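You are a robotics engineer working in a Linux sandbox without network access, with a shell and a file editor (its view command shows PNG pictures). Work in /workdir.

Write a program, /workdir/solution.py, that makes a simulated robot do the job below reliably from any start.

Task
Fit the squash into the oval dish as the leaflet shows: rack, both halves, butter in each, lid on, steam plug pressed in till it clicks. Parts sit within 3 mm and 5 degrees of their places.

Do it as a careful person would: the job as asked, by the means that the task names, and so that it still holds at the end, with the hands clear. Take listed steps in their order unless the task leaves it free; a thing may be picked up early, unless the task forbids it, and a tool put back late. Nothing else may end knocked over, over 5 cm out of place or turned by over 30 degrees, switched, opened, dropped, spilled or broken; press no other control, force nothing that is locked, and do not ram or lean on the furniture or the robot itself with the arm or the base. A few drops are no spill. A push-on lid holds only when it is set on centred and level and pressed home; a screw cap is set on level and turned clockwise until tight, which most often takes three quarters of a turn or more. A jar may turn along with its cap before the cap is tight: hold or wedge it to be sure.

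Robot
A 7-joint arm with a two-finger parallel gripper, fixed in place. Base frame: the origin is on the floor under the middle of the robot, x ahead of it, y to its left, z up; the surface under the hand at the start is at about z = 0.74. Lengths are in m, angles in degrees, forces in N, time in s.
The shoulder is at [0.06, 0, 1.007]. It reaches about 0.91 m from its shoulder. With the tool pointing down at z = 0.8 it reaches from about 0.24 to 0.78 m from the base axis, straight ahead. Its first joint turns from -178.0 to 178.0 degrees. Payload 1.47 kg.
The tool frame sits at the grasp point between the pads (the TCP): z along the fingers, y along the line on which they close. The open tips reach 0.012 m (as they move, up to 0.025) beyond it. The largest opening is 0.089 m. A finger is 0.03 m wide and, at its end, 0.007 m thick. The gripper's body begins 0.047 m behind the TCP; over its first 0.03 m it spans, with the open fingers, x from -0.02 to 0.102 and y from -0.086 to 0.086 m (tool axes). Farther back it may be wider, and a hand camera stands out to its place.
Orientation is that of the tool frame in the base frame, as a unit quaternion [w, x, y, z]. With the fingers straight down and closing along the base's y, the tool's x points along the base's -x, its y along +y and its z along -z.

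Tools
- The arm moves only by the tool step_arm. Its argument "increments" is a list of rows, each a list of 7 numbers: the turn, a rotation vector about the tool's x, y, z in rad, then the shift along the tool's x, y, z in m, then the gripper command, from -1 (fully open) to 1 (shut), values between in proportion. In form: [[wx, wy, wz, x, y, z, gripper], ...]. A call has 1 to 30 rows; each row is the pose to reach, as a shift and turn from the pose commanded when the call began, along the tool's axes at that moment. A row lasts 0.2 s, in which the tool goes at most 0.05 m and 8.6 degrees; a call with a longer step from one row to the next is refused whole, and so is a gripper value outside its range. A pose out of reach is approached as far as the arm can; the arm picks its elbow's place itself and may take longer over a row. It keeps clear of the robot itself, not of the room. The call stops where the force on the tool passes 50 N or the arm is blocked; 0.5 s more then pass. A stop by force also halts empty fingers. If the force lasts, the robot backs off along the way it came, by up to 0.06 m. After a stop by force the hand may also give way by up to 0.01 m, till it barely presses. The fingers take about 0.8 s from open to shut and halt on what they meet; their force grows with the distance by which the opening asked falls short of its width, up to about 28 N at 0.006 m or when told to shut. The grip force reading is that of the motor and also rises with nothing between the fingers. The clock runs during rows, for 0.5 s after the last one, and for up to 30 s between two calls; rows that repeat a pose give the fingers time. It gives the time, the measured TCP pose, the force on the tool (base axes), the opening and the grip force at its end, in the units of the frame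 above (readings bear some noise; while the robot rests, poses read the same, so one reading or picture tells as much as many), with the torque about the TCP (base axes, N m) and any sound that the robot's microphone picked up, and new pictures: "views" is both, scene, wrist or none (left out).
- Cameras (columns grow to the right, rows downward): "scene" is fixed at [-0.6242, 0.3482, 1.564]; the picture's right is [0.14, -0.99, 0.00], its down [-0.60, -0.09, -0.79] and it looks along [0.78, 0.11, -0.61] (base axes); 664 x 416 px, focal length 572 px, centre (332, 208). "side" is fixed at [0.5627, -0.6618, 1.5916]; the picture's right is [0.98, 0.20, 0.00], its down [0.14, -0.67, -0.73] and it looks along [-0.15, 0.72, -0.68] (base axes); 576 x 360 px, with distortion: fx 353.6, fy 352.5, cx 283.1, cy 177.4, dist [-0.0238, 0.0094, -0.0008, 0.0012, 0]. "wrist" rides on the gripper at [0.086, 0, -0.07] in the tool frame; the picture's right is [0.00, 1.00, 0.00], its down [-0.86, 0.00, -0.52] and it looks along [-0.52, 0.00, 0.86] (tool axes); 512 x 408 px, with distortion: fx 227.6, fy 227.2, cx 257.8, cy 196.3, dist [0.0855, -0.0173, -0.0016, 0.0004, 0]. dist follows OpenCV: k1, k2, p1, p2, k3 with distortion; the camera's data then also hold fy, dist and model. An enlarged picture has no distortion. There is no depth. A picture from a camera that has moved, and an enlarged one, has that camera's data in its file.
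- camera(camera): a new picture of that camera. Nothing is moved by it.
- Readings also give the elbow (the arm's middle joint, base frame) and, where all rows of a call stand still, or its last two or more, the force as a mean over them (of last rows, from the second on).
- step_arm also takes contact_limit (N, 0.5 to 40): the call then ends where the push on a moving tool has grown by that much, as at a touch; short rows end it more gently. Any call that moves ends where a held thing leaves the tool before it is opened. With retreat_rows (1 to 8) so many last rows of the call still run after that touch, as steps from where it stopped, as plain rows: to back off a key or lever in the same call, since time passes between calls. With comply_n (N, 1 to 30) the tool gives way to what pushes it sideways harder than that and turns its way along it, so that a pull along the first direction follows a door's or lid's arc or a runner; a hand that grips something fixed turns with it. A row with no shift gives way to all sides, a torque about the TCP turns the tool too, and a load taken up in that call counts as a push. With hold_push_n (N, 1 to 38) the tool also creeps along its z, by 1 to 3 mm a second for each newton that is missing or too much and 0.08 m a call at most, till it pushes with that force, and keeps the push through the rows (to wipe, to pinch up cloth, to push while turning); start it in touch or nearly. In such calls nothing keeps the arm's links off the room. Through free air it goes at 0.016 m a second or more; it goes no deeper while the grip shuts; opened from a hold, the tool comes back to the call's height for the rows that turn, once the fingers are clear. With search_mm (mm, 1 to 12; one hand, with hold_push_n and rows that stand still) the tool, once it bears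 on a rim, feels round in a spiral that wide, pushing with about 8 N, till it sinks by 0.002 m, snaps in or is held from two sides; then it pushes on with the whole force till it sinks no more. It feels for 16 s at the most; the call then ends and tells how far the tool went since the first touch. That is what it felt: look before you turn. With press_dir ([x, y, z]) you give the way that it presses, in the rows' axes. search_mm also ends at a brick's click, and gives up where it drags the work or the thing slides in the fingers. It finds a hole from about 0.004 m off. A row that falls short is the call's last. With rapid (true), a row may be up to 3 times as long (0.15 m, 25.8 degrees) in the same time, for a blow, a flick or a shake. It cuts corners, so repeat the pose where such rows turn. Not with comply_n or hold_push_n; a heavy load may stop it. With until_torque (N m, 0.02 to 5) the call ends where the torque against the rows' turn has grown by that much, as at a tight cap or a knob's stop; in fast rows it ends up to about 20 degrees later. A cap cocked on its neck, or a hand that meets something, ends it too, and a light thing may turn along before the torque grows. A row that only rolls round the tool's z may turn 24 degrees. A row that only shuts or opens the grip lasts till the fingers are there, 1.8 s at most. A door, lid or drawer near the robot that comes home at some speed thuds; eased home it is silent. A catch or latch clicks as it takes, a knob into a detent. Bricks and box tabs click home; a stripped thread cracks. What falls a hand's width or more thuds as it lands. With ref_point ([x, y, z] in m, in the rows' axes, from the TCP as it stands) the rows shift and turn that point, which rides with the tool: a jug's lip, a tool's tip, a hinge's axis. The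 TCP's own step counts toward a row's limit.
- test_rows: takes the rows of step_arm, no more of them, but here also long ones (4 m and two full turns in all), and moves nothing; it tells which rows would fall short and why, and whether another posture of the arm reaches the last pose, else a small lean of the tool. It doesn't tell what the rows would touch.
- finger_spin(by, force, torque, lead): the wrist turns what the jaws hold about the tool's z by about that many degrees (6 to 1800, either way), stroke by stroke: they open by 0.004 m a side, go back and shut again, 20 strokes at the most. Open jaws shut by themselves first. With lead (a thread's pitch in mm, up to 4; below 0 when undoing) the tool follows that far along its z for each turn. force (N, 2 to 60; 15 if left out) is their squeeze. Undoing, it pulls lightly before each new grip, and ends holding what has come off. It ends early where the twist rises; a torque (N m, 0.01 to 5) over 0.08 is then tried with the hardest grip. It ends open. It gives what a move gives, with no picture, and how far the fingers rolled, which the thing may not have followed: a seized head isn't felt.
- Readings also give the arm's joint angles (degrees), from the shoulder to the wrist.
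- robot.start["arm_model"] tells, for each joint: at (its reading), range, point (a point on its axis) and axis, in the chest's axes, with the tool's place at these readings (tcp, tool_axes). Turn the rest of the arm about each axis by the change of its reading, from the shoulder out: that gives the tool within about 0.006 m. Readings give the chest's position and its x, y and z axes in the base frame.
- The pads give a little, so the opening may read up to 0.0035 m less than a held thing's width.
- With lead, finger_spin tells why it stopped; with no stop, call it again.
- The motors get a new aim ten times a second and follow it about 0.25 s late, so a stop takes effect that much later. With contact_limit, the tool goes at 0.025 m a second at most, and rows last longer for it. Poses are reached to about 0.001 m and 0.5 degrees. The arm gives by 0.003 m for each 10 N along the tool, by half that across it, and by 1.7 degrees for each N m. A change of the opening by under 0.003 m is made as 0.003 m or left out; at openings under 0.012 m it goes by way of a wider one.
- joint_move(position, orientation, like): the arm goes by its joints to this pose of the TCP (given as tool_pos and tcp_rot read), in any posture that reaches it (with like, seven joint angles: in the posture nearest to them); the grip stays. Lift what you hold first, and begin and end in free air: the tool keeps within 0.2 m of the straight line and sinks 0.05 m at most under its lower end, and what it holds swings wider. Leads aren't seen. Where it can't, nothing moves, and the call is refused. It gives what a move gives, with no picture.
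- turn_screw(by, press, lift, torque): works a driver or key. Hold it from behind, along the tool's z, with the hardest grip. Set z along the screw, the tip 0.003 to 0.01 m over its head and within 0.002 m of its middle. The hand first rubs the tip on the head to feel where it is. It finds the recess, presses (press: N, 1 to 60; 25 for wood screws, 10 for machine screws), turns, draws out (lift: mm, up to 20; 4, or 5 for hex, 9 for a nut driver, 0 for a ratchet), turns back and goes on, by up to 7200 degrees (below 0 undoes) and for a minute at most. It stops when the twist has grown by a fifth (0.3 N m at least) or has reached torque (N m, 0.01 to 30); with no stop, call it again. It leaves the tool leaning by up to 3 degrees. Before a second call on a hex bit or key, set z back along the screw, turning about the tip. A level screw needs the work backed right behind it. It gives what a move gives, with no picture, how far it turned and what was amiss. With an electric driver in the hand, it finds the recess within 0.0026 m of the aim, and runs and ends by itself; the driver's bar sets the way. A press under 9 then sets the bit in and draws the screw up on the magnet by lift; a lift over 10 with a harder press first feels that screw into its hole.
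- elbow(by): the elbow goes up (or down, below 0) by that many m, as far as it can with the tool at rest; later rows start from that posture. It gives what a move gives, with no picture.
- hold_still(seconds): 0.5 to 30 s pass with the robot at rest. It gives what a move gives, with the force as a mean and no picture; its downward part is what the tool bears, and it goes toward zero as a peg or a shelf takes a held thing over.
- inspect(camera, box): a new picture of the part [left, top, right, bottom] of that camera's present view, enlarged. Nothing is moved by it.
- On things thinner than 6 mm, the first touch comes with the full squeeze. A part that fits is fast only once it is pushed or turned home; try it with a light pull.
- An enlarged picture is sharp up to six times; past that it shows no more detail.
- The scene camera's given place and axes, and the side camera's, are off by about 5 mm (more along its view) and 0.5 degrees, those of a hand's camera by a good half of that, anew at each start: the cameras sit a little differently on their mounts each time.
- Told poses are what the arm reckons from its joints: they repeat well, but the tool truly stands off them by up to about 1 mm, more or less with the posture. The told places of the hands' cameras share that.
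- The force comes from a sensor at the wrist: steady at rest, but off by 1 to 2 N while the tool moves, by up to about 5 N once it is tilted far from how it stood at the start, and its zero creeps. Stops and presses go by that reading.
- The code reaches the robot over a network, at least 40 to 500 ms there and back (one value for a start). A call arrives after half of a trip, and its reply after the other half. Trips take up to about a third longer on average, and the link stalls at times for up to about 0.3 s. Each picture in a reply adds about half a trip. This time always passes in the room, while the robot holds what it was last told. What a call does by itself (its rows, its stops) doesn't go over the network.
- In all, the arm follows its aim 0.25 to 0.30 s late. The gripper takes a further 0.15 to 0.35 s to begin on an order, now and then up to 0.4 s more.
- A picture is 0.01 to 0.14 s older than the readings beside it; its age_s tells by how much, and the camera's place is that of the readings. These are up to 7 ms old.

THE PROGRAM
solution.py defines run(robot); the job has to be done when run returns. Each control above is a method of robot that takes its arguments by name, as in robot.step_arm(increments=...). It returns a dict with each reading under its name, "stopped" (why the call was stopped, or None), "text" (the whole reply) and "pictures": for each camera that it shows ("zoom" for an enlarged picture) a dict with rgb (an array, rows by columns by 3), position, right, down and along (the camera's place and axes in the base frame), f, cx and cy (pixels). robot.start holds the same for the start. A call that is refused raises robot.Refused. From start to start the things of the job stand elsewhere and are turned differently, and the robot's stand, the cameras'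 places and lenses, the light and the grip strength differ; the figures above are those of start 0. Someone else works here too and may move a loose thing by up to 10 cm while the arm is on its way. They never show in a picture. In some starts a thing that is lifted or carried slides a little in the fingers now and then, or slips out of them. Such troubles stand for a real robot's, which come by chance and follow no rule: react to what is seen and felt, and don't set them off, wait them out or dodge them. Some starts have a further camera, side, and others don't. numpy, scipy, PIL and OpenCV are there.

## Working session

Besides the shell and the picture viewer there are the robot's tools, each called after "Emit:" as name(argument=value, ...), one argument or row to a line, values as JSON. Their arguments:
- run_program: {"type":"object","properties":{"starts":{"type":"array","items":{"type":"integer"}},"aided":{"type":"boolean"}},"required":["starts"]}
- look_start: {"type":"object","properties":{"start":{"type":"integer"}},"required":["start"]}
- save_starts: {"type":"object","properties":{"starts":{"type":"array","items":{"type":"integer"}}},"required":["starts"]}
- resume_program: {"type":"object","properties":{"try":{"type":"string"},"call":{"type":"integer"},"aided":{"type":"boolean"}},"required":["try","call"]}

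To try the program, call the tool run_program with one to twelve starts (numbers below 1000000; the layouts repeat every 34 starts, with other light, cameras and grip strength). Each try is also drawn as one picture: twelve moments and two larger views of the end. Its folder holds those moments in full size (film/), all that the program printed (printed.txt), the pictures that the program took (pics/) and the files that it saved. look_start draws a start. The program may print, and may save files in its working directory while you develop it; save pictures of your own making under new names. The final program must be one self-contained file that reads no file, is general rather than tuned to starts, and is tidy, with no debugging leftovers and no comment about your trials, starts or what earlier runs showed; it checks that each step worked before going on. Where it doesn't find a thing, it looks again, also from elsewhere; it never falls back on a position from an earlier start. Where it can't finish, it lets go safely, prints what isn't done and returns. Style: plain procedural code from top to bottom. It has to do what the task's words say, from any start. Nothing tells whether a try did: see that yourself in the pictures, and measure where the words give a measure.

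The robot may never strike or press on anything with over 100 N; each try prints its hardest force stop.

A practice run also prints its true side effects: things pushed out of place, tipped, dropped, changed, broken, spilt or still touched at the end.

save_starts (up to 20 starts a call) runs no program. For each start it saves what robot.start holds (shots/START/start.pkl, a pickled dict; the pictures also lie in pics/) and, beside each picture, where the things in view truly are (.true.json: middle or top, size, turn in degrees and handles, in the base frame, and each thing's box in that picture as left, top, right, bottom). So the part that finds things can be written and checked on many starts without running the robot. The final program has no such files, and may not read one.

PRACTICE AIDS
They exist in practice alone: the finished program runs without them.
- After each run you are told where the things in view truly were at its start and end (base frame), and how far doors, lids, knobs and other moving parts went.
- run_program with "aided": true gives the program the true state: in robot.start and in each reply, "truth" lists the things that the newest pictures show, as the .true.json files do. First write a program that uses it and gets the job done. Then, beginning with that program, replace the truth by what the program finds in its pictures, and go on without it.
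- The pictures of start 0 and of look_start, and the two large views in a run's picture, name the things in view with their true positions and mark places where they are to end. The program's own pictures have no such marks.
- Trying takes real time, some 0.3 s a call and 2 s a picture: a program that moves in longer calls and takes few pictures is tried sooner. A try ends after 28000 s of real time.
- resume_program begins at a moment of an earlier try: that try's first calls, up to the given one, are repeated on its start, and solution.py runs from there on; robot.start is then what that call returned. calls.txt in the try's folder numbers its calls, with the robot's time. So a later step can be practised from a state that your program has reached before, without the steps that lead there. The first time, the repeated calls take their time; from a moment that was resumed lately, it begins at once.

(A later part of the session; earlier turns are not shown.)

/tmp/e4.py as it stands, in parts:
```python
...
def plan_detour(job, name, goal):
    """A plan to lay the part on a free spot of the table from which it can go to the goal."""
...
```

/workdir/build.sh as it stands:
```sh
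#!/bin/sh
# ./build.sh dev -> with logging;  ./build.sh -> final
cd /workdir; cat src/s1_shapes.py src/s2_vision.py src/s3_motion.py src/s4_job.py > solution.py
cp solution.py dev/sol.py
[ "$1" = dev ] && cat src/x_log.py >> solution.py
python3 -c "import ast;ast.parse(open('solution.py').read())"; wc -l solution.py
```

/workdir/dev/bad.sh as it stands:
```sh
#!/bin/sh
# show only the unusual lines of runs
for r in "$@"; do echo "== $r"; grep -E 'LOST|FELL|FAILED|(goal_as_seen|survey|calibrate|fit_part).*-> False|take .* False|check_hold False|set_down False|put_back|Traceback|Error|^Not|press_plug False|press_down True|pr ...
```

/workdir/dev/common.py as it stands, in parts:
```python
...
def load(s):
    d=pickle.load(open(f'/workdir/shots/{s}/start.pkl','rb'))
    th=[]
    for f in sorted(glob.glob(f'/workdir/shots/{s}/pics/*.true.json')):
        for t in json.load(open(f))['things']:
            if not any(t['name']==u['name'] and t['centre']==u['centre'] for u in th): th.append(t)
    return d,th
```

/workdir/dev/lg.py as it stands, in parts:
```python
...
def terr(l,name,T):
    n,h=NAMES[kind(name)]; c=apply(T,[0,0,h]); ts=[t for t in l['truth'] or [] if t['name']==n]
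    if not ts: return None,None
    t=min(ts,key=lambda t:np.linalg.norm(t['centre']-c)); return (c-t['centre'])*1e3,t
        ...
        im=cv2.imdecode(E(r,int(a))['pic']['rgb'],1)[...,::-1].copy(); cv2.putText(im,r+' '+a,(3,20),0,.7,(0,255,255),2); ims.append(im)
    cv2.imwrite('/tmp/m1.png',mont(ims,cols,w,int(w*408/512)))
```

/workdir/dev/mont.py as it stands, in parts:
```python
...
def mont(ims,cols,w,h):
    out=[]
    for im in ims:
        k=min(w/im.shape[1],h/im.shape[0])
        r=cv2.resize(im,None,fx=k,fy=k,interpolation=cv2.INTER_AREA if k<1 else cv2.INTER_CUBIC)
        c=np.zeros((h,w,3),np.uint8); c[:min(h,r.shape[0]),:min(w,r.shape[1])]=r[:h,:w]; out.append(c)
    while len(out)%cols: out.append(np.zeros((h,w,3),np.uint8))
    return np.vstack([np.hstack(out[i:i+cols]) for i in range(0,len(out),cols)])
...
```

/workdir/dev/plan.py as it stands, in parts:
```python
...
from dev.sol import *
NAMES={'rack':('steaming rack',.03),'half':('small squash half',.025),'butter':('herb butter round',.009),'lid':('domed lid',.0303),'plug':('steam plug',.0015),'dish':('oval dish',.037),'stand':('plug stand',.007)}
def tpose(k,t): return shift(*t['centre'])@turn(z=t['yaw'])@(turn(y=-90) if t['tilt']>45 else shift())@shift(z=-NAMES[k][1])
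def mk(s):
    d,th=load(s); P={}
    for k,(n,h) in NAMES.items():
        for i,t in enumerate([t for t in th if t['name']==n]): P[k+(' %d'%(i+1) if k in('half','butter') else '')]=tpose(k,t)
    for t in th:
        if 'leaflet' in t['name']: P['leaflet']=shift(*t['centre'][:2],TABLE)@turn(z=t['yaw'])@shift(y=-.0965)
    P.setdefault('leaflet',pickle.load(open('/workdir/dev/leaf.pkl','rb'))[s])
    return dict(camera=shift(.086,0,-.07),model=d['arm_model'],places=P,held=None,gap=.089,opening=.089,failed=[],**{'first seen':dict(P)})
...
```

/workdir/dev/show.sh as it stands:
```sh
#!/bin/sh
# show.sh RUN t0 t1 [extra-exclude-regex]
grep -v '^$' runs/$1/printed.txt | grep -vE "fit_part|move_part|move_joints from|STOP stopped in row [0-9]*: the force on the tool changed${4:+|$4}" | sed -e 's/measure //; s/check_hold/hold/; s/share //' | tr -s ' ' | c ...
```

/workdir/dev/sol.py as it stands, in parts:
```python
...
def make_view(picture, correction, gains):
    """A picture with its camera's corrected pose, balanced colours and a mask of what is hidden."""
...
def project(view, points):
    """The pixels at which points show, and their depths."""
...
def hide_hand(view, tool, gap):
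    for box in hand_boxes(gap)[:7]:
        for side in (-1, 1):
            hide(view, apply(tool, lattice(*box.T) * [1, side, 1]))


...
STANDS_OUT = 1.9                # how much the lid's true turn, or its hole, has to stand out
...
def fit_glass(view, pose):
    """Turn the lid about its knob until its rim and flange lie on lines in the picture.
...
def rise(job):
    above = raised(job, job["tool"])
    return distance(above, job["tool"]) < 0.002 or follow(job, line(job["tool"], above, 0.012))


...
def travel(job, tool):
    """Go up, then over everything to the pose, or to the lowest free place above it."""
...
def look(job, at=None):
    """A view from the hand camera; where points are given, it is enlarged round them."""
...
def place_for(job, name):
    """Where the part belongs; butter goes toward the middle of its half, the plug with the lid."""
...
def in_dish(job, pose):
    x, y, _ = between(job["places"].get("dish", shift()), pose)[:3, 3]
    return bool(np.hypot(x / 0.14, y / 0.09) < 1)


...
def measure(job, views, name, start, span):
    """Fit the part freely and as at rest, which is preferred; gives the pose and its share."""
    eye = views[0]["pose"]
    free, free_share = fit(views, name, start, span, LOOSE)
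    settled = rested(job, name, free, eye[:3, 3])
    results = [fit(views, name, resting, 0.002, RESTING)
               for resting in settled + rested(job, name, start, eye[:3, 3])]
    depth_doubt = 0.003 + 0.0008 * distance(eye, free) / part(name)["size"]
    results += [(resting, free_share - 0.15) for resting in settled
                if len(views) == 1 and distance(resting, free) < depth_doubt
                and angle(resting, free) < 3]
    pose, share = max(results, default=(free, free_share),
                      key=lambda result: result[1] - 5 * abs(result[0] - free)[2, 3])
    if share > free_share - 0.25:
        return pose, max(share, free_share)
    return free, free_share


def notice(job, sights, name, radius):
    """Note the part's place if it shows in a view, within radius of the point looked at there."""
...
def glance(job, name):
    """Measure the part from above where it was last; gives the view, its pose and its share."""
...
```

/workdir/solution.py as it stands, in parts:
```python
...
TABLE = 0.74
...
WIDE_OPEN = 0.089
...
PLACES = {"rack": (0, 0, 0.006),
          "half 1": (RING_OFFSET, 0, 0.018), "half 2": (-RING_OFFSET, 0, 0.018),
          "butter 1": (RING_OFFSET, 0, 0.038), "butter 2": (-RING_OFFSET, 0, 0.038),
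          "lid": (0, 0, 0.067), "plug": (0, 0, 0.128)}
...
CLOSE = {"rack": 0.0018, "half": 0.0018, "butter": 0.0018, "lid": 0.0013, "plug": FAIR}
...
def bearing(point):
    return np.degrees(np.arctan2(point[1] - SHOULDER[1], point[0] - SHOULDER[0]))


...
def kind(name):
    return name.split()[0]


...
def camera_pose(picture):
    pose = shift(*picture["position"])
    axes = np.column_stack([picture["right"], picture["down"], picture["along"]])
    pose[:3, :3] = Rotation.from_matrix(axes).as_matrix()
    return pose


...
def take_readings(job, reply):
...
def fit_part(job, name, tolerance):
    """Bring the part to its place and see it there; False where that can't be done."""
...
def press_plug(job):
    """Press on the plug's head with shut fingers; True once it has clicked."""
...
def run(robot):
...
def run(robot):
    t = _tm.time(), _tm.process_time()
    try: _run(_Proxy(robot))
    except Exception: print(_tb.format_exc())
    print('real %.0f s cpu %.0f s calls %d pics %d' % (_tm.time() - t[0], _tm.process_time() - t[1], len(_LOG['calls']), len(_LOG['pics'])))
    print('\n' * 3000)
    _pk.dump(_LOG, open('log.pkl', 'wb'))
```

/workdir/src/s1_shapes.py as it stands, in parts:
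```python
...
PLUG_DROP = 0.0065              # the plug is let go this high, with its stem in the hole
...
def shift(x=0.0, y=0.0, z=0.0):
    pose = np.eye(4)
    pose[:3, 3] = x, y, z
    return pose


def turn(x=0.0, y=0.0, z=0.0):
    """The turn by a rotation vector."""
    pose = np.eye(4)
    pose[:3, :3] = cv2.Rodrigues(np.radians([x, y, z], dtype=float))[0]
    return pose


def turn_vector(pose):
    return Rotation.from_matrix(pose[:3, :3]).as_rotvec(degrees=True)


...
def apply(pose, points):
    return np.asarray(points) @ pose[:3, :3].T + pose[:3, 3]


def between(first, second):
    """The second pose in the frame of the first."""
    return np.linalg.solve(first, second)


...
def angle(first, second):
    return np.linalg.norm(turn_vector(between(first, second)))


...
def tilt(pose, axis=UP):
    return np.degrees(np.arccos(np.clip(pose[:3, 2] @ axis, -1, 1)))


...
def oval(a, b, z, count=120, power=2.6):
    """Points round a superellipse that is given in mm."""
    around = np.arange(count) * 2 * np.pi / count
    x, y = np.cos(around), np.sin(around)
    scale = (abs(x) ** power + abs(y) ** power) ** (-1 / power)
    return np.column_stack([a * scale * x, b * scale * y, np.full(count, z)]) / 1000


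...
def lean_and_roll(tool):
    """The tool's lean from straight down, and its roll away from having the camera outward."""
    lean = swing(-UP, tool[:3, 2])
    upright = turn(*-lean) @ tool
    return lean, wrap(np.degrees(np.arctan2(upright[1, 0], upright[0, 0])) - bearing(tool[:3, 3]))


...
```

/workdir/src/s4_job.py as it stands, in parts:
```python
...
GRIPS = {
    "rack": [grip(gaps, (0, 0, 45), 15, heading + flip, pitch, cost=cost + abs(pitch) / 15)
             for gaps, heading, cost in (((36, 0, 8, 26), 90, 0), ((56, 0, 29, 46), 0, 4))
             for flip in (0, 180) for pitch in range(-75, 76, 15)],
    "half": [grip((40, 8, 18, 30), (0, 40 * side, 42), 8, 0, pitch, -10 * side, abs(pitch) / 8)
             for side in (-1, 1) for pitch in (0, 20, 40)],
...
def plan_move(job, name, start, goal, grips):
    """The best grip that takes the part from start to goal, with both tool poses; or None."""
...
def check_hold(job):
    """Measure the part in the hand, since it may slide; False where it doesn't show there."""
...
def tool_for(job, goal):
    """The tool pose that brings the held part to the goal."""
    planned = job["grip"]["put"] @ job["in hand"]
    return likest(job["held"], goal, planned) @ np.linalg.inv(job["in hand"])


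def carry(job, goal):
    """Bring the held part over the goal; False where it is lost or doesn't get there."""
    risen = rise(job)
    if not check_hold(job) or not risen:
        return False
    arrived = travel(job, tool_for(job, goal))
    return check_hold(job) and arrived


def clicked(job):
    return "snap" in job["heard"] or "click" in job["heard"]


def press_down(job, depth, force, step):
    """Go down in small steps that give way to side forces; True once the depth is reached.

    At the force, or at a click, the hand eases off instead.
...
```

```bash
cd /workdir; export OMP_NUM_THREADS=1; cat > /tmp/a.py <<'EOF'
import sys; sys.path.insert(0,'/workdir')
from dev.lg import *
import os, dev.lg
keep=[]
for r in sorted(os.path.basename(os.path.dirname(p)) for p in glob.glob('runs/0[12][2567]_*/log.pkl')):
    if r.startswith('012'): continue
    for i,l in enumerate(LOG(r)['pics'],1):
        if l['held']=='lid' and 'dist' in l['pic'] and l['pic']['f']<300: keep.append((r,i,l))
    dev.lg._c.clear()
pickle.dump(keep,open('dev/heldlid.pkl','wb')); print(len(keep))
EOF
python3 /tmp/a.py; cat > dev/lidyaw.py <<'EOF'
from dev.lg import *
o=[]; ims=[]
for r,i,l in pickle.load(open('dev/heldlid.pkl','rb')):
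    v=make_view(dict(l['pic'],rgb=cv2.imdecode(l['pic']['rgb'],1)),l['corr'],np.ones(3)); hide_hand(v,l['T'],l['gap'])
    t=[t for t in l['truth'] if t['name']=='domed lid']
    if not t: continue
    T=tpose('lid',t[0]); P,c=fit_glass(v,T); o.append('%s:%d l%.0f e%.1f c%.1f'%(r.replace('start',''),i,180-tilt(l['T']),turn_vector(between(T,P))[2],c))
    if r in('022_start97','017_start31','022_start30'):
        im=np.uint8(255*v['rgb'][...,::-1]).copy()
        for p in project(v,apply(T,oval(142,90,8,40)))[0]: cv2.circle(im,tuple(np.int32(p).tolist()),1,(0,0,255),-1)
        ims.append(im)
print(' | '.join(o)); cv2.imwrite('/tmp/m1.png',mont(ims[:3],3,450,360))
EOF
python3 -m dev.lidyaw
```

```text
45
015_10:72 l28 e-0.0 c4.6 | 015_10:80 l1 e0.5 c3.0 | 015_12:72 l0 e-0.5 c3.5 | 015_13:72 l0 e-0.5 c2.7 | 015_14:82 l0 e0.0 c3.9 | 015_15:72 l0 e-1.0 c3.5 | 015_16:72 l0 e-0.0 c3.9 | 015_17:81 l14 e-1.0 c4.0 | 015_5:80 l0 e1.0 c3.3 | 016_14:90 l0 e-0.0 c3.9 | 016_19:78 l0 e-1.0 c3.4 | 016_20:72 l14 e-0.0 c4.9 | 016_21:92 l0 e0.5 c3.3 | 016_22:96 l0 e-0.5 c3.1 | 016_23:72 l0 e-0.0 c3.7 | 016_5:103 l0 e1.0 c3.3 | 017_18:82 l0 e2.0 c3.6 | 017_24:76 l0 e-0.5 c3.5 | 017_25:79 l1 e0.0 c3.5 | 017_26:82 l0 e-0.5 c3.2 | 017_27:73 l0 e0.5 c2.8 | 017_28:73 l0 e1.0 c2.9 | 017_29:86 l0 e0.0 c3.2 | 017_30:91 l14 e-0.5 c3.5 | 017_31:97 l42 e-1.5 c3.8 | 017_33:73 l0 e0.0 c3.0 | 017_33:84 l0 e-2.0 c2.5 | 017_33:97 l0 e-2.0 c2.2 | 017_33:110 l0 e-1.0 c2.2 | 017_33:123 l0 e3.0 c3.1 | 017_33:136 l0 e-2.0 c2.9 | 017_33:149 l0 e-0.0 c2.2 | 017_33:162 l14 e-0.0 c2.7 | 017_33:175 l0 e0.5 c3.1 | 017_33:188 l0 e-0.5 c2.6 | 017_6:82 l0 e-0.0 c3.2 | 022_18:74 l0 e1.5 c3.7 | 022_27:74 l0 e-0.0 c2.9 | 022_30:74 l14 e-0.5 c3.6 | 022_32:88 l0 e-0.5 c2.8 | 022_33:87 l0 e0.5 c2.9 | 022_34:103 l0 e-0.5 c3.0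 | 022_47:83 l0 e-0.5 c3.2 | 022_97:74 l0 e0.5 c2.8 | 022_97:86 l0 e1.5 c2.5
```

View /tmp/m1.png

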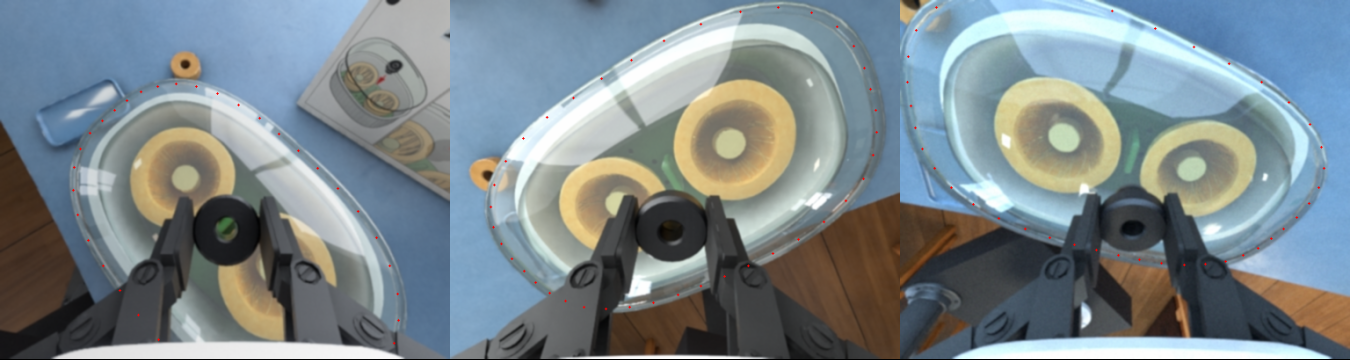

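```bash
cd /workdir; export OMP_NUM_THREADS=1; cat > /tmp/e.py <<'EOF'
import sys; sys.path.insert(0,'/workdir')
from dev.ed import *
fn('carry','''
def carry(job, goal):
    """Bring the held part over the goal; False where it is lost or doesn't get there."""
    risen = rise(job)
    if not check_hold(job) or not risen:
        return False
    arrived = travel(job, tool_for(job, goal))
    if not check_hold(job) or not arrived:
        return False
    if job["held"] == "lid":    # its round knob doesn't show whether it has turned in the fingers
        expected = job["tool"] @ job["in hand"]
        seen, contrast = fit_glass(look(job), expected)
        if contrast > STANDS_OUT and angle(seen, expected) > 1.7:
            job["in hand"] = between(job["tool"], seen)
    return True
''')
rep('''    eye = views[0]["pose"]
    free, free_share''','''    eye = views[0]["pose"]
    if name == "plug" and tilt(start) < 45 and not in_dish(job, start):
        start = start @ shift(z=0.015) @ turn(y=180)    # on the table it stands only on its head
    free, free_share''')
EOF
python3 /tmp/e.py; ./build.sh dev; cat > /tmp/a.py <<'EOF'
import sys; sys.path.insert(0,'/workdir')
from dev.lg import *
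import dev.sol as S
r='022_start34'; job=mk(34); l=E(r,139); job['places']=dict(l['places']); job['handled']={'plug'}; del job['places']['plug']
v=V(r,136); print(notice(job,[(v,np.array([.36,.16,.74]))],'plug',.33),terr(l,'plug',job['places']['plug'])[0],tilt(job['places']['plug']))
S.go_to_see=lambda *a:True; S.look_at=lambda *a:V(r,139)
_,p,s=glance(job,'plug'); print(terr(l,'plug',p)[0],tilt(p),s); job['places']['plug']=p
t=time.time(); g=shift(z=PLUG_DROP)@place_for(job,'plug'); print(plan_move(job,'plug',p,g,GRIPS['plug'])); q=plan_detour(job,'plug',g)
f=lambda T:'%s %.0f/%.0f'%(T[:3,3]*1e3,180-tilt(T),lean_and_roll(T)[1]); print(f(q['take']),f(q['put']),time.time()-t)
EOF
python3 /tmp/a.py; cat src/e4.py; tail -3 runs/022_start34/calls.txt | cut -c1-100
```

```text
1509 solution.py
True [ 2.  -0.  -0.5] 179.99967828023566
[ 0.6  0.  -0.5] 179.9998447868628 1.0
None
[359.6 153.1 769.9] 45/-117 [677.2 -67.4 769.9] 45/0 11.176573991775513
def run(robot):
    begin(robot); c=robot.start['pictures']['scene']; p=np.array([.42,.33,1.0])
    v=p+[0,0,.1]-c['position']; v/=np.linalg.norm(v); s=np.cross(v,[0,0,1.]); s/=np.linalg.norm(s); z=np.cross(v,s)
    for x in (s,-v,v):
        R=np.column_stack([x,np.cross(z,x),z])
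        if jmove(pose(R,p)) is None: continue
        for gap in (.022,.089):
            grip(gap); snap('gripper','scene',at=S['T'][:3]@[0,0,-.12,1],rad=.16)
    save()
357 565.6 s step_arm
358 565.8 s inspect
359 583.5 s step_arm
```

```bash
cd /workdir; export OMP_NUM_THREADS=1; cat > dev/resume.py <<'EOF'
"""python3 -m dev.resume RUN PIC : appends to solution.py (dev build) a run() that goes on from the state at that picture"""
from dev.lg import *
import base64,json
r,i=sys.argv[1],int(sys.argv[2]); l=E(r,i); d=load(int(r.split('start')[1]))[0]
first={}
for e in LOG(r)['pics']:
    for n,p in e['places'].items():
        if n!='leaflet': first.setdefault(n,p)
w=d['pictures']['wrist']; sc=camera_pose(d['pictures']['scene']); j={}; j['heard']=''; take_readings(j,d)
L=lambda x:np.asarray(x).tolist()
st=dict(model=json.loads(json.dumps(d['arm_model'],default=L)),lens={k:L(w[k]) for k in ('f','fy','cx','cy','dist')},camera=L(between(j['tool'],camera_pose(w))),correction=L(l['corr']),gains=L(l['gains']),
  ahead=float(bearing(sc[:3,3]+sc[:3,2]*(TABLE-sc[2,3])/sc[2,2])),places={n:L(p) for n,p in l['places'].items()},first={n:L(p) for n,p in first.items()})
open('/workdir/solution.py','a').write('''
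_ST=%r
def _run(robot):
    job={"robot":robot,"model":_ST["model"],"ahead":_ST["ahead"],"lens":dict(_ST["lens"],rgb=np.zeros((408,512,3))),"opening":WIDE_OPEN,"heard":"","held":None,"handled":set(PLACES),"failed":[],
      "places":{n:np.array(p) for n,p in _ST["places"].items()},"first seen":{n:np.array(p) for n,p in _ST["first"].items()},**{k:np.array(_ST[k]) for k in ("camera","correction","gains")}}
    take_readings(job,robot.start); job["done"]=[n for n in PLACES if n in job["places"] and in_dish(job,job["places"][n])]
    for n in PLACES:
        if n not in job["done"]:
            if not fit_part(job,n,CLOSE[kind(n)]): return print("Not done",n)
            job["done"].append(n)
    print("Done",press_plug(job))
'''%st); print('call',l['call'])
EOF
./build.sh dev; python3 -m dev.resume 022_start34 139
```

```text
1509 solution.py
call 358
```

Emit:
resume_program(
  try="022_start34",
  call=359,
  aided=true,
)

```text
start 34: the program ran to its end; ended at 830 s after 138 calls; force stops 0; side effects: none; picture: runs/023_start34/film.png
truly, at the start (base frame, m): oval dish middle [0.338, 0.323, 0.777], turned -40.0 degrees; steaming rack middle [0.692, -0.069, 0.77], turned 153.0 degrees; small squash half middle [0.443, 0.058, 0.765], turned 136.0 degrees; herb butter round middle [0.139, 0.414, 0.753], turned -42.0 degrees; small squash half middle [0.53, 0.17, 0.765], turned -164.0 degrees; herb butter round middle [0.172, 0.451, 0.753], turned -42.0 degrees; domed lid middle [0.095, 0.668, 0.77], turned 146.0 degrees; steam plug middle [0.238, 0.211, 0.751], turned 117.0 degrees; squash leaflet middle [0.62, 0.424, 0.873], turned -35.0 degrees; plug stand middle [0.239, 0.503, 0.747], turned -45.0 degrees; butter saucer middle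 [0.155, 0.432, 0.744], turned 48.0 degrees
truly, at the end (base frame, m): oval dish middle [0.338, 0.323, 0.777], turned -40.0 degrees; steaming rack middle [0.338, 0.324, 0.776], turned 140.0 degrees; small squash half middle [0.385, 0.283, 0.783], turned 168.0 degrees; herb butter round middle [0.292, 0.363, 0.787], turned -1.0 degrees; small squash half middle [0.291, 0.361, 0.783], turned -89.0 degrees; herb butter round middle [0.385, 0.284, 0.787], turned -132.0 degrees; domed lid middle [0.338, 0.323, 0.837], turned 138.0 degrees; steam plug middle [0.338, 0.323, 0.87], turned 77.0 degrees; plug stand middle [0.239, 0.503, 0.747], turned -45.0 degrees; butter saucer middle [0.155, 0.432, 0.744], turned 48.0 degrees; squash leaflet middle [0.62, 0.424, 0.873], turned -35.0 degrees
```

```bash
cd /workdir; ./build.sh dev; W=135 sh dev/show.sh 023_start34 460 900 'fit_held|butter|locate lid|in_place|plan_move|fit take' | awk '{k=$1$2$3; if(k!=p) print; p=k}' | head -42
```

```text
1509 solution.py
 585.0 locate plug pics [1] 0.96 [359.4 165.1 753.5] tilt 180.0 ERR [ 0.4 0.1 -0.5] ttilt 180
 606.3 take plug pics [1, 2] 0.97 [359.2 165. 753.5] tilt 180.0 ERR [ 0.2 -0. -0.5] ttilt 180
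 609.0 take plug pics [1, 3] 0.97 [359.1 165. 753.4] tilt 180.0 ERR [ 0.1 -0. -0.6] ttilt 180
 611.0 take plug True gap 0.022 grip 27.9 call 11 [27.9, 6.9, -22.0, 155.0, 79.1, 48.5, 25.2]
 613.7 hold True pic 5 gap 0.022 [359.2 164. 851.6] tilt 178.4 ERR [ 0.2 0. -0.4] ttilt 180 inhand [ 2.2 -0.4 18.1]
 619.1 call 15 STOP stopped in row 10: the held thing left the tool; the commanded pose is now the measured on heard thud F [0.0, 1.3, 
 622.8 hold False pic 5 gap 0.034 LOST
 639.8 locate plug pics [9] 0.00 [618.5 -16. 751. ] tilt 90.0
 657.6 notice plug pics [12] 1.00 [472.3 144.3 753.5] tilt 180.0
 657.6 survey ['plug'] -> True
 662.7 locate plug pics [15] 1.00 [471.3 144. 753.5] tilt 180.0
 683.3 take plug pics [15, 16] 1.00 [471.2 143.7 753.4] tilt 180.0
 686.0 take plug pics [15, 17] 0.83 [471.1 143.6 753.4] tilt 180.0
 688.1 take plug True gap 0.0216 grip 28.2 call 49 [22.0, 43.0, -20.6, 96.1, 35.6, 87.8, 15.3]
 690.8 hold True pic 19 gap 0.0216 [470.7 143.1 844.2] tilt 178.2 ERR [0.7 0.1 0.2] ttilt 180 inhand [ 2.1 0. 18.7]
 696.3 hold True pic 20 gap 0.0216 [694.9 -72.1 846.3] tilt 89.8 ERR [ 0.9 -1.1 0.3] ttilt 88 inhand [ 2.1 0. 18.7]
 700.6 hold True pic 21 gap 0.0216 [694.7 -69.9 769.8] tilt 90.1 ERR [-0.3 0.1 0.8] ttilt 88 inhand [ 2.1 0. 18.7]
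 704.3 set_down True off [-0.1 0.2 -0.6] F [-0.1 1.1 0. ] [-32.5, 47.0, 35.8, 122.1, 29.6, -36.1, -43.9]
 730.3 locate plug pics [25] 1.00 [697.1 -64.3 751. ] tilt 90.0 ERR [ 1.1 -0.3 -0. ] ttilt 90
 736.3 take plug pics [25, 26] 1.00 [697.3 -64.3 750.9] tilt 90.0 ERR [ 1.3 -0.3 -0.1] ttilt 90
 739.0 take plug pics [25, 27] 0.97 [697.2 -64.3 750.9] tilt 90.0 ERR [ 1.2 -0.3 -0.1] ttilt 90
 741.0 take plug True gap 0.0216 grip 27.8 call 79 [0.3, 57.8, -11.9, 61.6, 12.4, 69.8, 4.4]
 743.5 hold True pic 29 gap 0.0216 [697.1 -64.3 841.1] tilt 89.9 ERR [ 1.1 -0.3 0.1] ttilt 90 inhand [-10.8 -0.2 19.7]
 746.1 call 82 STOP stopped in row 8: the held thing left the tool; the commanded pose is now the measured one heard thud F [0.0, 0.7, 
 749.4 hold False pic 29 gap 0.034 LOST
 766.2 locate plug pics [33] 0.00 [578. 65.4 751. ] tilt 90.0 ERR [-24. 40.4 0. ] ttilt 90
 766.2 notice plug pics [34] 0.95 [602.6 25.6 751. ] tilt 90.0 ERR [ 0.6 0.6 -0. ] ttilt 90
 770.8 locate plug pics [35] 1.00 [602.5 25.6 751. ] tilt 90.0 ERR [ 0.5 0.6 -0. ] ttilt 90
 777.4 take plug pics [35, 36] 1.00 [602.5 25.5 751. ] tilt 90.0 ERR [ 0.5 0.5 -0. ] ttilt 90
 780.1 take plug pics [35, 37] 0.94 [602.5 25.5 750.9] tilt 90.0 ERR [ 0.5 0.5 -0.1] ttilt 90
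 782.1 take plug True gap 0.022 grip 27.7 call 107 [4.1, 35.7, -4.0, 100.2, 8.1, 51.5, 24.5]
 784.6 hold True pic 39 gap 0.022 [602.7 25.1 841.1] tilt 89.8 ERR [ 1.7 -0.9 0.1] ttilt 90 inhand [-10.1 -0.1 19.8]
 790.7 hold True pic 40 gap 0.022 [339.3 324.5 896.5] tilt 0.2 ERR [ 0.3 -0.5 1.5] ttilt 0 inhand [-10.1 -0.1 19.8]
 790.7 fit_hole contrast 2.4 moved [-0.2 -0.6 0. ] [338.9 322.6 837.3] tilt 0.0 ERR [ 0.9 -0.4 0.3] ttilt 0 dyaw 1.8
 792.4 hold True pic 42 gap 0.022 [338.7 321.8 887.7] tilt 0.2 ERR [ 0.7 -0.2 0.7] ttilt 0 inhand [-10.1 -0.1 19.8]
 796.0 set_down True off [ 0.1 -0.2 -1.2] F [-0.1 0.5 0.4] [73.2, 44.6, 5.3, 91.4, -49.3, 115.6, 150.8]
 816.3 locate plug pics [46] 1.00 [339.5 323.1 869.5] tilt 0.0 ERR [ 0.5 0.1 -1.5] ttilt 0
 827.4 call 136 STOP heard snap F [-1.1, -1.1, 12.2] [0.34, 0.3239, 0.9074]
 828.4 press_down False depth 18.0 F [ 0. 0.7 -0.5]
 829.5 press_plug True [[-1.2, -0.2, 3.5], [-0.8, 0.3, 6.1], [-2.1, -0.8, 9.9], [-1.1, -1.1, 12.2]]
```

```bash
cd /workdir; python3 - <<'EOF'
import glob,re,collections
T=collections.Counter(); L=collections.Counter(); per=[]
for f in sorted(glob.glob('runs/0[12]*/printed.txt')):
    n=None; o=[]
    for ln in open(f):
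        m=re.match(r'\s*([\d.]+)\s+take (\w+)( \d)? True',ln)
        if m: n=m[2]; T[n]+=1; t0=float(m[1])
        if 'held thing left' in ln or 'LOST' in ln:
            if n: L[n]+=1; o.append('%s+%.0fs'%(n,float(ln.split()[0])-t0)); n=None
    if o: per.append(f.split('/')[1].replace('start','')+' '+' '.join(o))
print(T,L,len(glob.glob('runs/0[12]*/printed.txt'))); print(' | '.join(per))
EOF
```

```text
Counter({'half': 115, 'butter': 92, 'plug': 82, 'rack': 67, 'lid': 66}) Counter({'half': 5, 'rack': 5, 'plug': 4, 'lid': 2}) 53
010_0 half+8s | 012_0 rack+3s | 012_11 lid+2s | 013_1 rack+3s | 016_19 lid+2s | 016_21 half+6s | 016_22 rack+5s | 017_25 rack+4s | 017_31 rack+3s | 022_32 half+3s | 022_33 half+7s half+3s | 022_34 plug+2s plug+7s | 023_34 plug+8s plug+5s
```

```bash
cd /workdir; export OMP_NUM_THREADS=1; W=135 sh dev/show.sh 022_start33 455 472 'fit_held|butter|locate lid|in_place|plan_move'; cat > dev/pushes.py <<'EOF'
from dev.lg import *
import os, dev.lg
o=[]
for r in sorted(os.path.basename(os.path.dirname(p)) for p in glob.glob('runs/0[1-9]*/log.pkl')):
    pics=LOG(r)['pics']; dev.lg._c.clear()
    for k in ('rack','lid','plug','dish'):
        last=None
        for l in pics:
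            if l.get('held')==k: break
            t=[t for t in l['truth'] or [] if t['name']==NAMES[k][0]]
            if not t: continue
            c=np.array(t[0]['centre'][:2])
            if last is not None and np.linalg.norm(c-last)>.02: o.append('%s %s r%.2f>%.2f b%.0f'%(r.replace('start',''),k,np.hypot(*(last-[.06,0])),np.hypot(*(c-[.06,0])),np.degrees(np.arctan2(*(c-last)[::-1]))))
            last=c
print(' | '.join(o))
rr=[]
for s in range(120):
    th=load(s)[1]; rr.append([max([np.hypot(t['centre'][0]-.06,t['centre'][1]) for t in th if t['name']==NAMES[k][0]],default=0) for k in ('rack','lid','half','plug')])
print(np.percentile(rr,[25,50,75,90,100],axis=0)*100)
EOF
python3 -m dev.pushes
```

```text
 455.9 locate plug pics [93] 1.00 [549.2 373.6 751. ] tilt 90.0 ERR [ 0.2 -0.4 -0. ] ttilt 90
 470.8 take plug pics [93, 94] 0.00 [549.2 373.6 751. ] tilt 90.0 ERR [-6.8 49.6 0. ] ttilt 90
 470.8 take plug False gap 0.0344 grip 0.1 call 247 [28.9, 50.5, -10.1, 76.5, 51.7, 78.3, 49.9]
012_11 lid r0.65>0.60 b-157 | 012_5 rack r0.80>0.87 b28 | 015_14 lid r0.64>0.66 b5 | 016_20 plug r0.40>0.43 b120 | 016_22 rack r0.64>0.72 b33 | 017_27 rack r0.69>0.68 b104 | 017_6 plug r0.34>0.31 b-93 | 022_33 plug r0.62>0.59 b-82
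[[64.2 65.  62.3 40.3]
 [68.6 68.6 65.9 59.4]
 [74.7 71.5 70.1 64.6]
 [79.8 76.6 71.7 69.7]
 [83.5 83.3 79.1 77.3]]
```

Emit:
run_program(
  starts=[204,205,206,207,208,209,210,211,212,213,214,215],
  aided=true,
)

```text
start 204: the program ran to its end; ended at 494 s after 333 calls; force stops 0; side effects: none; picture: runs/024_start204/film.png
truly, at the start (base frame, m): oval dish middle [0.338, 0.323, 0.777], turned -40.0 degrees; steaming rack middle [0.692, -0.069, 0.77], turned 153.0 degrees; small squash half middle [0.443, 0.058, 0.765], turned 136.0 degrees; herb butter round middle [0.139, 0.414, 0.753], turned -42.0 degrees; small squash half middle [0.53, 0.17, 0.765], turned -164.0 degrees; herb butter round middle [0.172, 0.451, 0.753], turned -42.0 degrees; domed lid middle [0.095, 0.668, 0.77], turned 146.0 degrees; steam plug middle [0.238, 0.211, 0.751], turned 117.0 degrees; squash leaflet middle [0.62, 0.424, 0.873], turned -35.0 degrees; plug stand middle [0.239, 0.503, 0.747], turned -45.0 degrees; butter saucer middle [0.155, 0.432, 0.744], turned 48.0 degrees
truly, at the end (base frame, m): oval dish middle [0.338, 0.323, 0.777], turned -40.0 degrees; steaming rack middle [0.338, 0.322, 0.776], turned 140.0 degrees; small squash half middle [0.386, 0.284, 0.783], turned 165.0 degrees; herb butter round middle [0.385, 0.284, 0.787], turned -92.0 degrees; small squash half middle [0.292, 0.364, 0.783], turned -90.0 degrees; herb butter round middle [0.291, 0.364, 0.787], turned -102.0 degrees; domed lid middle [0.338, 0.323, 0.837], turned 140.0 degrees; steam plug middle [0.338, 0.323, 0.87], turned -123.0 degrees; butter saucer middle [0.155, 0.432, 0.744], turned 48.0 degrees; plug stand middle [0.239, 0.503, 0.747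], turned -45.0 degrees; squash leaflet middle [0.62, 0.424, 0.873], turned -35.0 degrees

start 205: the program ran to its end; ended at 374 s after 256 calls; force stops 0; side effects: none; picture: runs/024_start205/film.png
truly, at the start (base frame, m): oval dish middle [0.495, 0.35, 0.777], turned 55.0 degrees; steaming rack middle [0.805, 0.037, 0.77], turned 38.0 degrees; small squash half middle [0.627, 0.128, 0.765], turned 112.0 degrees; herb butter round middle [0.268, 0.385, 0.753], turned -32.0 degrees; small squash half middle [0.72, 0.28, 0.765], turned 45.0 degrees; herb butter round middle [0.294, 0.428, 0.753], turned -32.0 degrees; domed lid middle [0.227, 0.633, 0.77], turned 61.0 degrees; steam plug middle [0.444, 0.526, 0.751], turned -63.0 degrees; butter saucer middle [0.281, 0.406, 0.744], turned 58.0 degrees; plug stand middle [0.38, 0.504, 0.747], turned -45.0 degrees
truly, at the end (base frame, m): oval dish middle [0.495, 0.352, 0.777], turned 55.0 degrees; steaming rack middle [0.496, 0.352, 0.776], turned 55.0 degrees; small squash half middle [0.53, 0.402, 0.783], turned 112.0 degrees; herb butter round middle [0.46, 0.3, 0.787], turned -46.0 degrees; small squash half middle [0.46, 0.3, 0.783], turned 136.0 degrees; herb butter round middle [0.53, 0.402, 0.787], turned -46.0 degrees; domed lid middle [0.496, 0.35, 0.837], turned 53.0 degrees; steam plug middle [0.496, 0.35, 0.87], turned -44.0 degrees; plug stand middle [0.38, 0.504, 0.747], turned -45.0 degrees; butter saucer middle [0.281, 0.406, 0.744], turned 58.0 degrees; squash leaflet middle [0.738, 0.566, 0.873], turned -42.0 degrees

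start 206: the program ran to its end; ended at 511 s after 277 calls; force stops 0; side effects: none; picture: runs/024_start206/film.png
truly, at the start (base frame, m): oval dish middle [0.41, 0.371, 0.777], turned 59.0 degrees; steaming rack middle [0.721, 0.101, 0.77], turned 26.0 degrees; small squash half middle [0.474, 0.126, 0.765], turned -29.0 degrees; herb butter round middle [0.187, 0.418, 0.753], turned -19.0 degrees; small squash half middle [0.656, 0.314, 0.765], turned 69.0 degrees; herb butter round middle [0.203, 0.465, 0.753], turned -19.0 degrees; domed lid middle [0.203, 0.744, 0.77], turned -150.0 degrees; steam plug middle [0.307, 0.499, 0.751], turned -73.0 degrees; butter saucer middle [0.195, 0.442, 0.744], turned 71.0 degrees; plug stand middle [0.274, 0.539, 0.747], turned -45.0 degrees
truly, at the end (base frame, m): oval dish middle [0.41, 0.371, 0.777], turned 59.0 degrees; steaming rack middle [0.409, 0.371, 0.776], turned 59.0 degrees; small squash half middle [0.442, 0.425, 0.783], turned -45.0 degrees; herb butter round middle [0.378, 0.318, 0.787], turned -79.0 degrees; small squash half middle [0.377, 0.318, 0.783], turned 39.0 degrees; herb butter round middle [0.441, 0.425, 0.787], turned -63.0 degrees; domed lid middle [0.41, 0.371, 0.837], turned -120.0 degrees; steam plug middle [0.41, 0.371, 0.87], turned -40.0 degrees; butter saucer middle [0.195, 0.442, 0.744], turned 71.0 degrees; plug stand middle [0.274, 0.539, 0.747], turned -45.0 degrees

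start 207: the program ran to its end; ended at 384 s after 250 calls; force stops 0; side effects: none; picture: runs/024_start207/film.png
truly, at the start (base frame, m): oval dish middle [0.503, 0.447, 0.777], turned -143.0 degrees; steaming rack middle [0.763, 0.159, 0.77], turned 43.0 degrees; small squash half middle [0.547, 0.208, 0.765], turned 78.0 degrees; herb butter round middle [0.274, 0.472, 0.753], turned -43.0 degrees; small squash half middle [0.688, 0.337, 0.765], turned 134.0 degrees; herb butter round middle [0.308, 0.508, 0.753], turned -43.0 degrees; domed lid middle [0.211, 0.723, 0.77], turned -81.0 degrees; steam plug middle [0.299, 0.363, 0.751], turned -55.0 degrees
truly, at the end (base frame, m): oval dish middle [0.503, 0.447, 0.777], turned -143.0 degrees; steaming rack middle [0.504, 0.447, 0.776], turned -143.0 degrees; small squash half middle [0.553, 0.484, 0.783], turned 49.0 degrees; herb butter round middle [0.553, 0.484, 0.787], turned -28.0 degrees; small squash half middle [0.453, 0.411, 0.783], turned -151.0 degrees; herb butter round middle [0.453, 0.411, 0.787], turned -58.0 degrees; domed lid middle [0.503, 0.447, 0.837], turned -143.0 degrees; steam plug middle [0.503, 0.447, 0.87], turned -40.0 degrees; plug stand middle [0.38, 0.574, 0.747], turned -45.0 degrees; butter saucer middle [0.291, 0.49, 0.744], turned 47.0 degrees; squash leaflet middle [0.782, 0.551, 0.873], turned -45.0 degrees

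start 208: the program ran to its end; ended at 445 s after 278 calls; force stops 0; side effects: none; picture: runs/024_start208/film.png
truly, at the start (base frame, m): oval dish middle [0.379, 0.366, 0.777], turned 24.0 degrees; steaming rack middle [0.626, 0.01, 0.77], turned -120.0 degrees; small squash half middle [0.444, 0.11, 0.765], turned -45.0 degrees; herb butter round middle [0.147, 0.406, 0.753], turned -26.0 degrees; small squash half middle [0.549, 0.187, 0.765], turned -145.0 degrees; herb butter round middle [0.169, 0.45, 0.753], turned -26.0 degrees; domed lid middle [0.07, 0.65, 0.77], turned 140.0 degrees; steam plug middle [0.142, 0.298, 0.751], turned 8.0 degrees; butter saucer middle [0.158, 0.428, 0.744], turned 64.0 degrees; plug stand middle [0.239, 0.504, 0.747], turned -45.0 degrees
truly, at the end (base frame, m): oval dish middle [0.379, 0.366, 0.777], turned 24.0 degrees; steaming rack middle [0.379, 0.366, 0.776], turned 25.0 degrees; small squash half middle [0.324, 0.341, 0.783], turned -15.0 degrees; herb butter round middle [0.324, 0.341, 0.787], turned -101.0 degrees; small squash half middle [0.435, 0.39, 0.783], turned -86.0 degrees; herb butter round middle [0.436, 0.391, 0.787], turned -26.0 degrees; domed lid middle [0.38, 0.366, 0.837], turned 24.0 degrees; steam plug middle [0.38, 0.366, 0.87], turned -19.0 degrees; plug stand middle [0.239, 0.504, 0.747], turned -45.0 degrees; butter saucer middle [0.158, 0.428, 0.744], turned 64.0 degrees; squash leaflet middle [0.625, 0.575, 0.873], turned -49.0 degrees

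start 209: the program ran to its end; ended at 456 s after 314 calls; force stops 0; side effects: none; picture: runs/024_start209/film.png
truly, at the start (base frame, m): oval dish middle [0.553, 0.34, 0.777], turned 35.0 degrees; steaming rack middle [0.854, 0.077, 0.77], turned -139.0 degrees; small squash half middle [0.608, 0.123, 0.765], turned -140.0 degrees; herb butter round middle [0.313, 0.454, 0.753], turned -48.0 degrees; small squash half middle [0.728, 0.226, 0.765], turned -48.0 degrees; herb butter round middle [0.35, 0.488, 0.753], turned -48.0 degrees; domed lid middle [0.198, 0.657, 0.77], turned -74.0 degrees; steam plug middle [0.478, 0.477, 0.751], turned 167.0 degrees; butter saucer middle [0.332, 0.471, 0.744], turned 42.0 degrees; plug stand middle [0.416, 0.539, 0.747], turned -45.0 degrees
truly, at the end (base frame, m): oval dish middle [0.553, 0.34, 0.777], turned 35.0 degrees; steaming rack middle [0.553, 0.34, 0.776], turned 35.0 degrees; small squash half middle [0.603, 0.376, 0.783], turned -142.0 degrees; herb butter round middle [0.603, 0.376, 0.787], turned -34.0 degrees; small squash half middle [0.503, 0.304, 0.783], turned 27.0 degrees; herb butter round middle [0.503, 0.304, 0.787], turned -109.0 degrees; domed lid middle [0.552, 0.341, 0.837], turned -145.0 degrees; steam plug middle [0.552, 0.341, 0.87], turned -71.0 degrees; plug stand middle [0.416, 0.539, 0.747], turned -45.0 degrees; butter saucer middle [0.332, 0.471, 0.744], turned 42.0 degrees; squash leaflet middle [0.783, 0.509, 0.873], turned -45.0 degrees

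start 210: the program ran to its end; ended at 478 s after 286 calls; force stops 0; side effects: none; picture: runs/024_start210/film.png
truly, at the start (base frame, m): oval dish middle [0.478, 0.249, 0.777], turned 132.0 degrees; steaming rack middle [0.852, -0.05, 0.77], turned 18.0 degrees; small squash half middle [0.567, -0.014, 0.765], turned -114.0 degrees; herb butter round middle [0.29, 0.336, 0.753], turned -46.0 degrees; small squash half middle [0.701, 0.115, 0.765], turned 51.0 degrees; herb butter round middle [0.326, 0.371, 0.753], turned -46.0 degrees; domed lid middle [0.305, 0.558, 0.77], turned 44.0 degrees; steam plug middle [0.31, 0.235, 0.751], turned 60.0 degrees; butter saucer middle [0.308, 0.353, 0.744], turned 44.0 degrees; plug stand middle [0.38, 0.433, 0.747], turned -45.0 degrees
truly, at the end (base frame, m): oval dish middle [0.478, 0.249, 0.777], turned 132.0 degrees; steaming rack middle [0.477, 0.248, 0.776], turned -48.0 degrees; small squash half middle [0.435, 0.295, 0.783], turned -25.0 degrees; herb butter round middle [0.519, 0.203, 0.787], turned -31.0 degrees; small squash half middle [0.52, 0.204, 0.783], turned 35.0 degrees; herb butter round middle [0.435, 0.296, 0.787], turned 180.0 degrees; domed lid middle [0.478, 0.249, 0.837], turned -49.0 degrees; steam plug middle [0.478, 0.249, 0.87], turned -34.0 degrees; butter saucer middle [0.308, 0.353, 0.744], turned 44.0 degrees; plug stand middle [0.38, 0.433, 0.747], turned -45.0 degrees

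start 211: the program ran to its end; ended at 453 s after 283 calls; force stops 0; side effects: none; picture: runs/024_start211/film.png
truly, at the start (base frame, m): oval dish middle [0.478, 0.399, 0.777], turned 54.0 degrees; steaming rack middle [0.753, 0.015, 0.77], turned -91.0 degrees; small squash half middle [0.582, 0.208, 0.765], turned 17.0 degrees; herb butter round middle [0.242, 0.409, 0.753], turned -55.0 degrees; small squash half middle [0.685, 0.32, 0.765], turned 44.0 degrees; herb butter round middle [0.282, 0.438, 0.753], turned -55.0 degrees; domed lid middle [0.218, 0.75, 0.77], turned 125.0 degrees; steam plug middle [0.401, 0.601, 0.751], turned -133.0 degrees
truly, at the end (base frame, m): oval dish middle [0.478, 0.399, 0.777], turned 54.0 degrees; steaming rack middle [0.478, 0.4, 0.776], turned -126.0 degrees; small squash half middle [0.514, 0.449, 0.783], turned 1.0 degrees; herb butter round middle [0.515, 0.45, 0.787], turned -55.0 degrees; small squash half middle [0.442, 0.349, 0.783], turned 135.0 degrees; herb butter round middle [0.442, 0.349, 0.787], turned -40.0 degrees; domed lid middle [0.478, 0.4, 0.837], turned 54.0 degrees; steam plug middle [0.478, 0.4, 0.87], turned 124.0 degrees; butter saucer middle [0.262, 0.424, 0.744], turned 35.0 degrees; plug stand middle [0.345, 0.539, 0.747], turned -45.0 degrees; squash leaflet middle [0.725, 0.602, 0.873], turned -39.0 degrees

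start 212: the program ran to its end; ended at 498 s after 303 calls; force stops 0; side effects: none; picture: runs/024_start212/film.png
truly, at the start (base frame, m): oval dish middle [0.432, 0.393, 0.777], turned 47.0 degrees; steaming rack middle [0.653, 0.028, 0.77], turned 134.0 degrees; small squash half middle [0.532, 0.191, 0.765], turned -51.0 degrees; herb butter round middle [0.236, 0.452, 0.753], turned -36.0 degrees; small squash half middle [0.68, 0.341, 0.765], turned 22.0 degrees; herb butter round middle [0.265, 0.493, 0.753], turned -36.0 degrees; domed lid middle [0.152, 0.711, 0.77], turned 27.0 degrees; steam plug middle [0.141, 0.466, 0.751], turned 81.0 degrees; butter saucer middle [0.25, 0.473, 0.744], turned 54.0 degrees
truly, at the end (base frame, m): oval dish middle [0.432, 0.393, 0.777], turned 47.0 degrees; steaming rack middle [0.432, 0.393, 0.776], turned 47.0 degrees; small squash half middle [0.474, 0.439, 0.783], turned -65.0 degrees; herb butter round middle [0.391, 0.347, 0.787], turned -81.0 degrees; small squash half middle [0.39, 0.347, 0.783], turned 112.0 degrees; herb butter round middle [0.474, 0.44, 0.787], turned -71.0 degrees; domed lid middle [0.433, 0.394, 0.837], turned 49.0 degrees; steam plug middle [0.433, 0.394, 0.87], turned 123.0 degrees; butter saucer middle [0.25, 0.473, 0.744], turned 54.0 degrees; plug stand middle [0.31, 0.574, 0.747], turned -45.0 degrees

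start 213: the program ran to its end; ended at 483 s after 290 calls; force stops 0; side effects: none; picture: runs/024_start213/film.png
truly, at the start (base frame, m): oval dish middle [0.438, 0.484, 0.777], turned 45.0 degrees; steaming rack middle [0.687, 0.136, 0.77], turned -170.0 degrees; small squash half middle [0.456, 0.216, 0.765], turned -120.0 degrees; herb butter round middle [0.184, 0.473, 0.753], turned -30.0 degrees; small squash half middle [0.587, 0.374, 0.765], turned 7.0 degrees; herb butter round middle [0.209, 0.517, 0.753], turned -30.0 degrees; domed lid middle [0.235, 0.801, 0.77], turned -89.0 degrees; steam plug middle [0.296, 0.299, 0.751], turned 131.0 degrees; butter saucer middle [0.196, 0.495, 0.744], turned 60.0 degrees; plug stand middle [0.31, 0.574, 0.747], turned -45.0 degrees
truly, at the end (base frame, m): oval dish middle [0.438, 0.484, 0.777], turned 45.0 degrees; steaming rack middle [0.438, 0.484, 0.776], turned -135.0 degrees; small squash half middle [0.395, 0.44, 0.783], turned -75.0 degrees; herb butter round middle [0.394, 0.441, 0.787], turned -59.0 degrees; small squash half middle [0.482, 0.527, 0.783], turned -7.0 degrees; herb butter round middle [0.482, 0.528, 0.787], turned -15.0 degrees; domed lid middle [0.438, 0.484, 0.837], turned -134.0 degrees; steam plug middle [0.438, 0.484, 0.87], turned -45.0 degrees; plug stand middle [0.31, 0.574, 0.747], turned -45.0 degrees; butter saucer middle [0.196, 0.495, 0.744], turned 60.0 degrees; squash leaflet middle [0.733, 0.612, 0.873], turned -49.0 degrees

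start 214: the program ran to its end; ended at 381 s after 264 calls; force stops 0; side effects: none; picture: runs/024_start214/film.png
truly, at the start (base frame, m): oval dish middle [0.349, 0.339, 0.777], turned 136.0 degrees; steaming rack middle [0.718, 0.062, 0.77], turned -121.0 degrees; small squash half middle [0.564, 0.203, 0.765], turned 37.0 degrees; herb butter round middle [0.126, 0.469, 0.753], turned -58.0 degrees; small squash half middle [0.545, 0.405, 0.765], turned -142.0 degrees; herb butter round middle [0.169, 0.496, 0.753], turned -58.0 degrees; domed lid middle [0.213, 0.76, 0.77], turned -91.0 degrees; steam plug middle [0.057, 0.434, 0.751], turned 69.0 degrees; butter saucer middle [0.148, 0.482, 0.744], turned 32.0 degrees; plug stand middle [0.274, 0.539, 0.747], turned -45.0 degrees
truly, at the end (base frame, m): oval dish middle [0.349, 0.339, 0.777], turned 136.0 degrees; steaming rack middle [0.349, 0.339, 0.776], turned -44.0 degrees; small squash half middle [0.393, 0.296, 0.783], turned 35.0 degrees; herb butter round middle [0.394, 0.295, 0.787], turned -73.0 degrees; small squash half middle [0.304, 0.382, 0.783], turned -81.0 degrees; herb butter round middle [0.304, 0.384, 0.787], turned -43.0 degrees; domed lid middle [0.35, 0.338, 0.837], turned -43.0 degrees; steam plug middle [0.35, 0.338, 0.87], turned 122.0 degrees; plug stand middle [0.274, 0.539, 0.747], turned -45.0 degrees; butter saucer middle [0.148, 0.482, 0.744], turned 32.0 degrees

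start 215: the program ran to its end; ended at 430 s after 257 calls; force stops 0; side effects: none; picture: runs/024_start215/film.png
truly, at the start (base frame, m): oval dish middle [0.515, 0.289, 0.777], turned -49.0 degrees; steaming rack middle [0.876, -0.109, 0.77], turned 137.0 degrees; small squash half middle [0.631, 0.031, 0.765], turned -38.0 degrees; herb butter round middle [0.294, 0.378, 0.753], turned -58.0 degrees; small squash half middle [0.723, 0.167, 0.765], turned 50.0 degrees; herb butter round middle [0.336, 0.405, 0.753], turned -58.0 degrees; domed lid middle [0.231, 0.629, 0.77], turned 85.0 degrees; steam plug middle [0.62, 0.405, 0.751], turned 148.0 degrees; butter saucer middle [0.315, 0.392, 0.744], turned 32.0 degrees; plug stand middle [0.416, 0.468, 0.747], turned -45.0 degrees
truly, at the end (base frame, m): oval dish middle [0.515, 0.289, 0.777], turned -49.0 degrees; steaming rack middle [0.515, 0.288, 0.776], turned 131.0 degrees; small squash half middle [0.476, 0.336, 0.783], turned 52.0 degrees; herb butter round middle [0.556, 0.242, 0.787], turned -88.0 degrees; small squash half middle [0.555, 0.242, 0.783], turned 18.0 degrees; herb butter round middle [0.475, 0.336, 0.787], turned -73.0 degrees; domed lid middle [0.515, 0.289, 0.837], turned -49.0 degrees; steam plug middle [0.515, 0.289, 0.87], turned -44.0 degrees; butter saucer middle [0.315, 0.392, 0.744], turned 32.0 degrees; plug stand middle [0.416, 0.468, 0.747], turned -45.0 degrees
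```

```bash
cd /workdir; N=10 W=130 sh dev/bad.sh $(cd runs; ls -d 024_*) | grep -v BETTER; grep -h '^Done\|^Not' runs/024_*/printed.txt | cut -c1-30 | uniq -c; ls runs/024_start204; head -c 600 runs/024_start204/calls.txt | head -3
```

```text
== 024_start204
 174.2 in_place half 2 False off [ 1.8 1. -0. ]
 393.0 check_hold False pic 101 gap 0.034 LOST
== 024_start205
== 024_start206
== 024_start207
== 024_start208
 323.9 in_place lid False off [2. 1.5 0.1]
 399.5 press_down True depth 3.2 F [0.3 0. 0.1]
== 024_start209
 114.6 take half 1 False gap 0.0396 grip 0.0 call 68 [22.9, 29.6, -20.8, 101.2, 24.7, 55.3, -25.4]
 310.9 in_place lid False off [1. 1.1 0. ]
== 024_start210
== 024_start211
 402.7 press_down True depth 3.2 F [0.7 0. 1.4]
== 024_start212
 288.4 check_hold False pic 71 gap 0.0556 LOST
== 024_start213
 197.2 take half 2 False gap 0.04 grip 0.0 call 112 [55.1, 16.2, -36.4, 123.1, 24.3, 50.9, -42.1]
 436.4 press_down True depth 4.4 F [-0.3 -0.3 0.6]
== 024_start214
 338.4 press_down True depth 3.7 F [ 0.7 -0.7 0.4]
== 024_start215
     12 Done: rack, halves, butter and
calls.txt
film
film.png
log.pkl
pics
printed.txt
solution.py
1 1.2 s step_arm
2 4.6 s joint_move
3 6.4 s step_arm
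```

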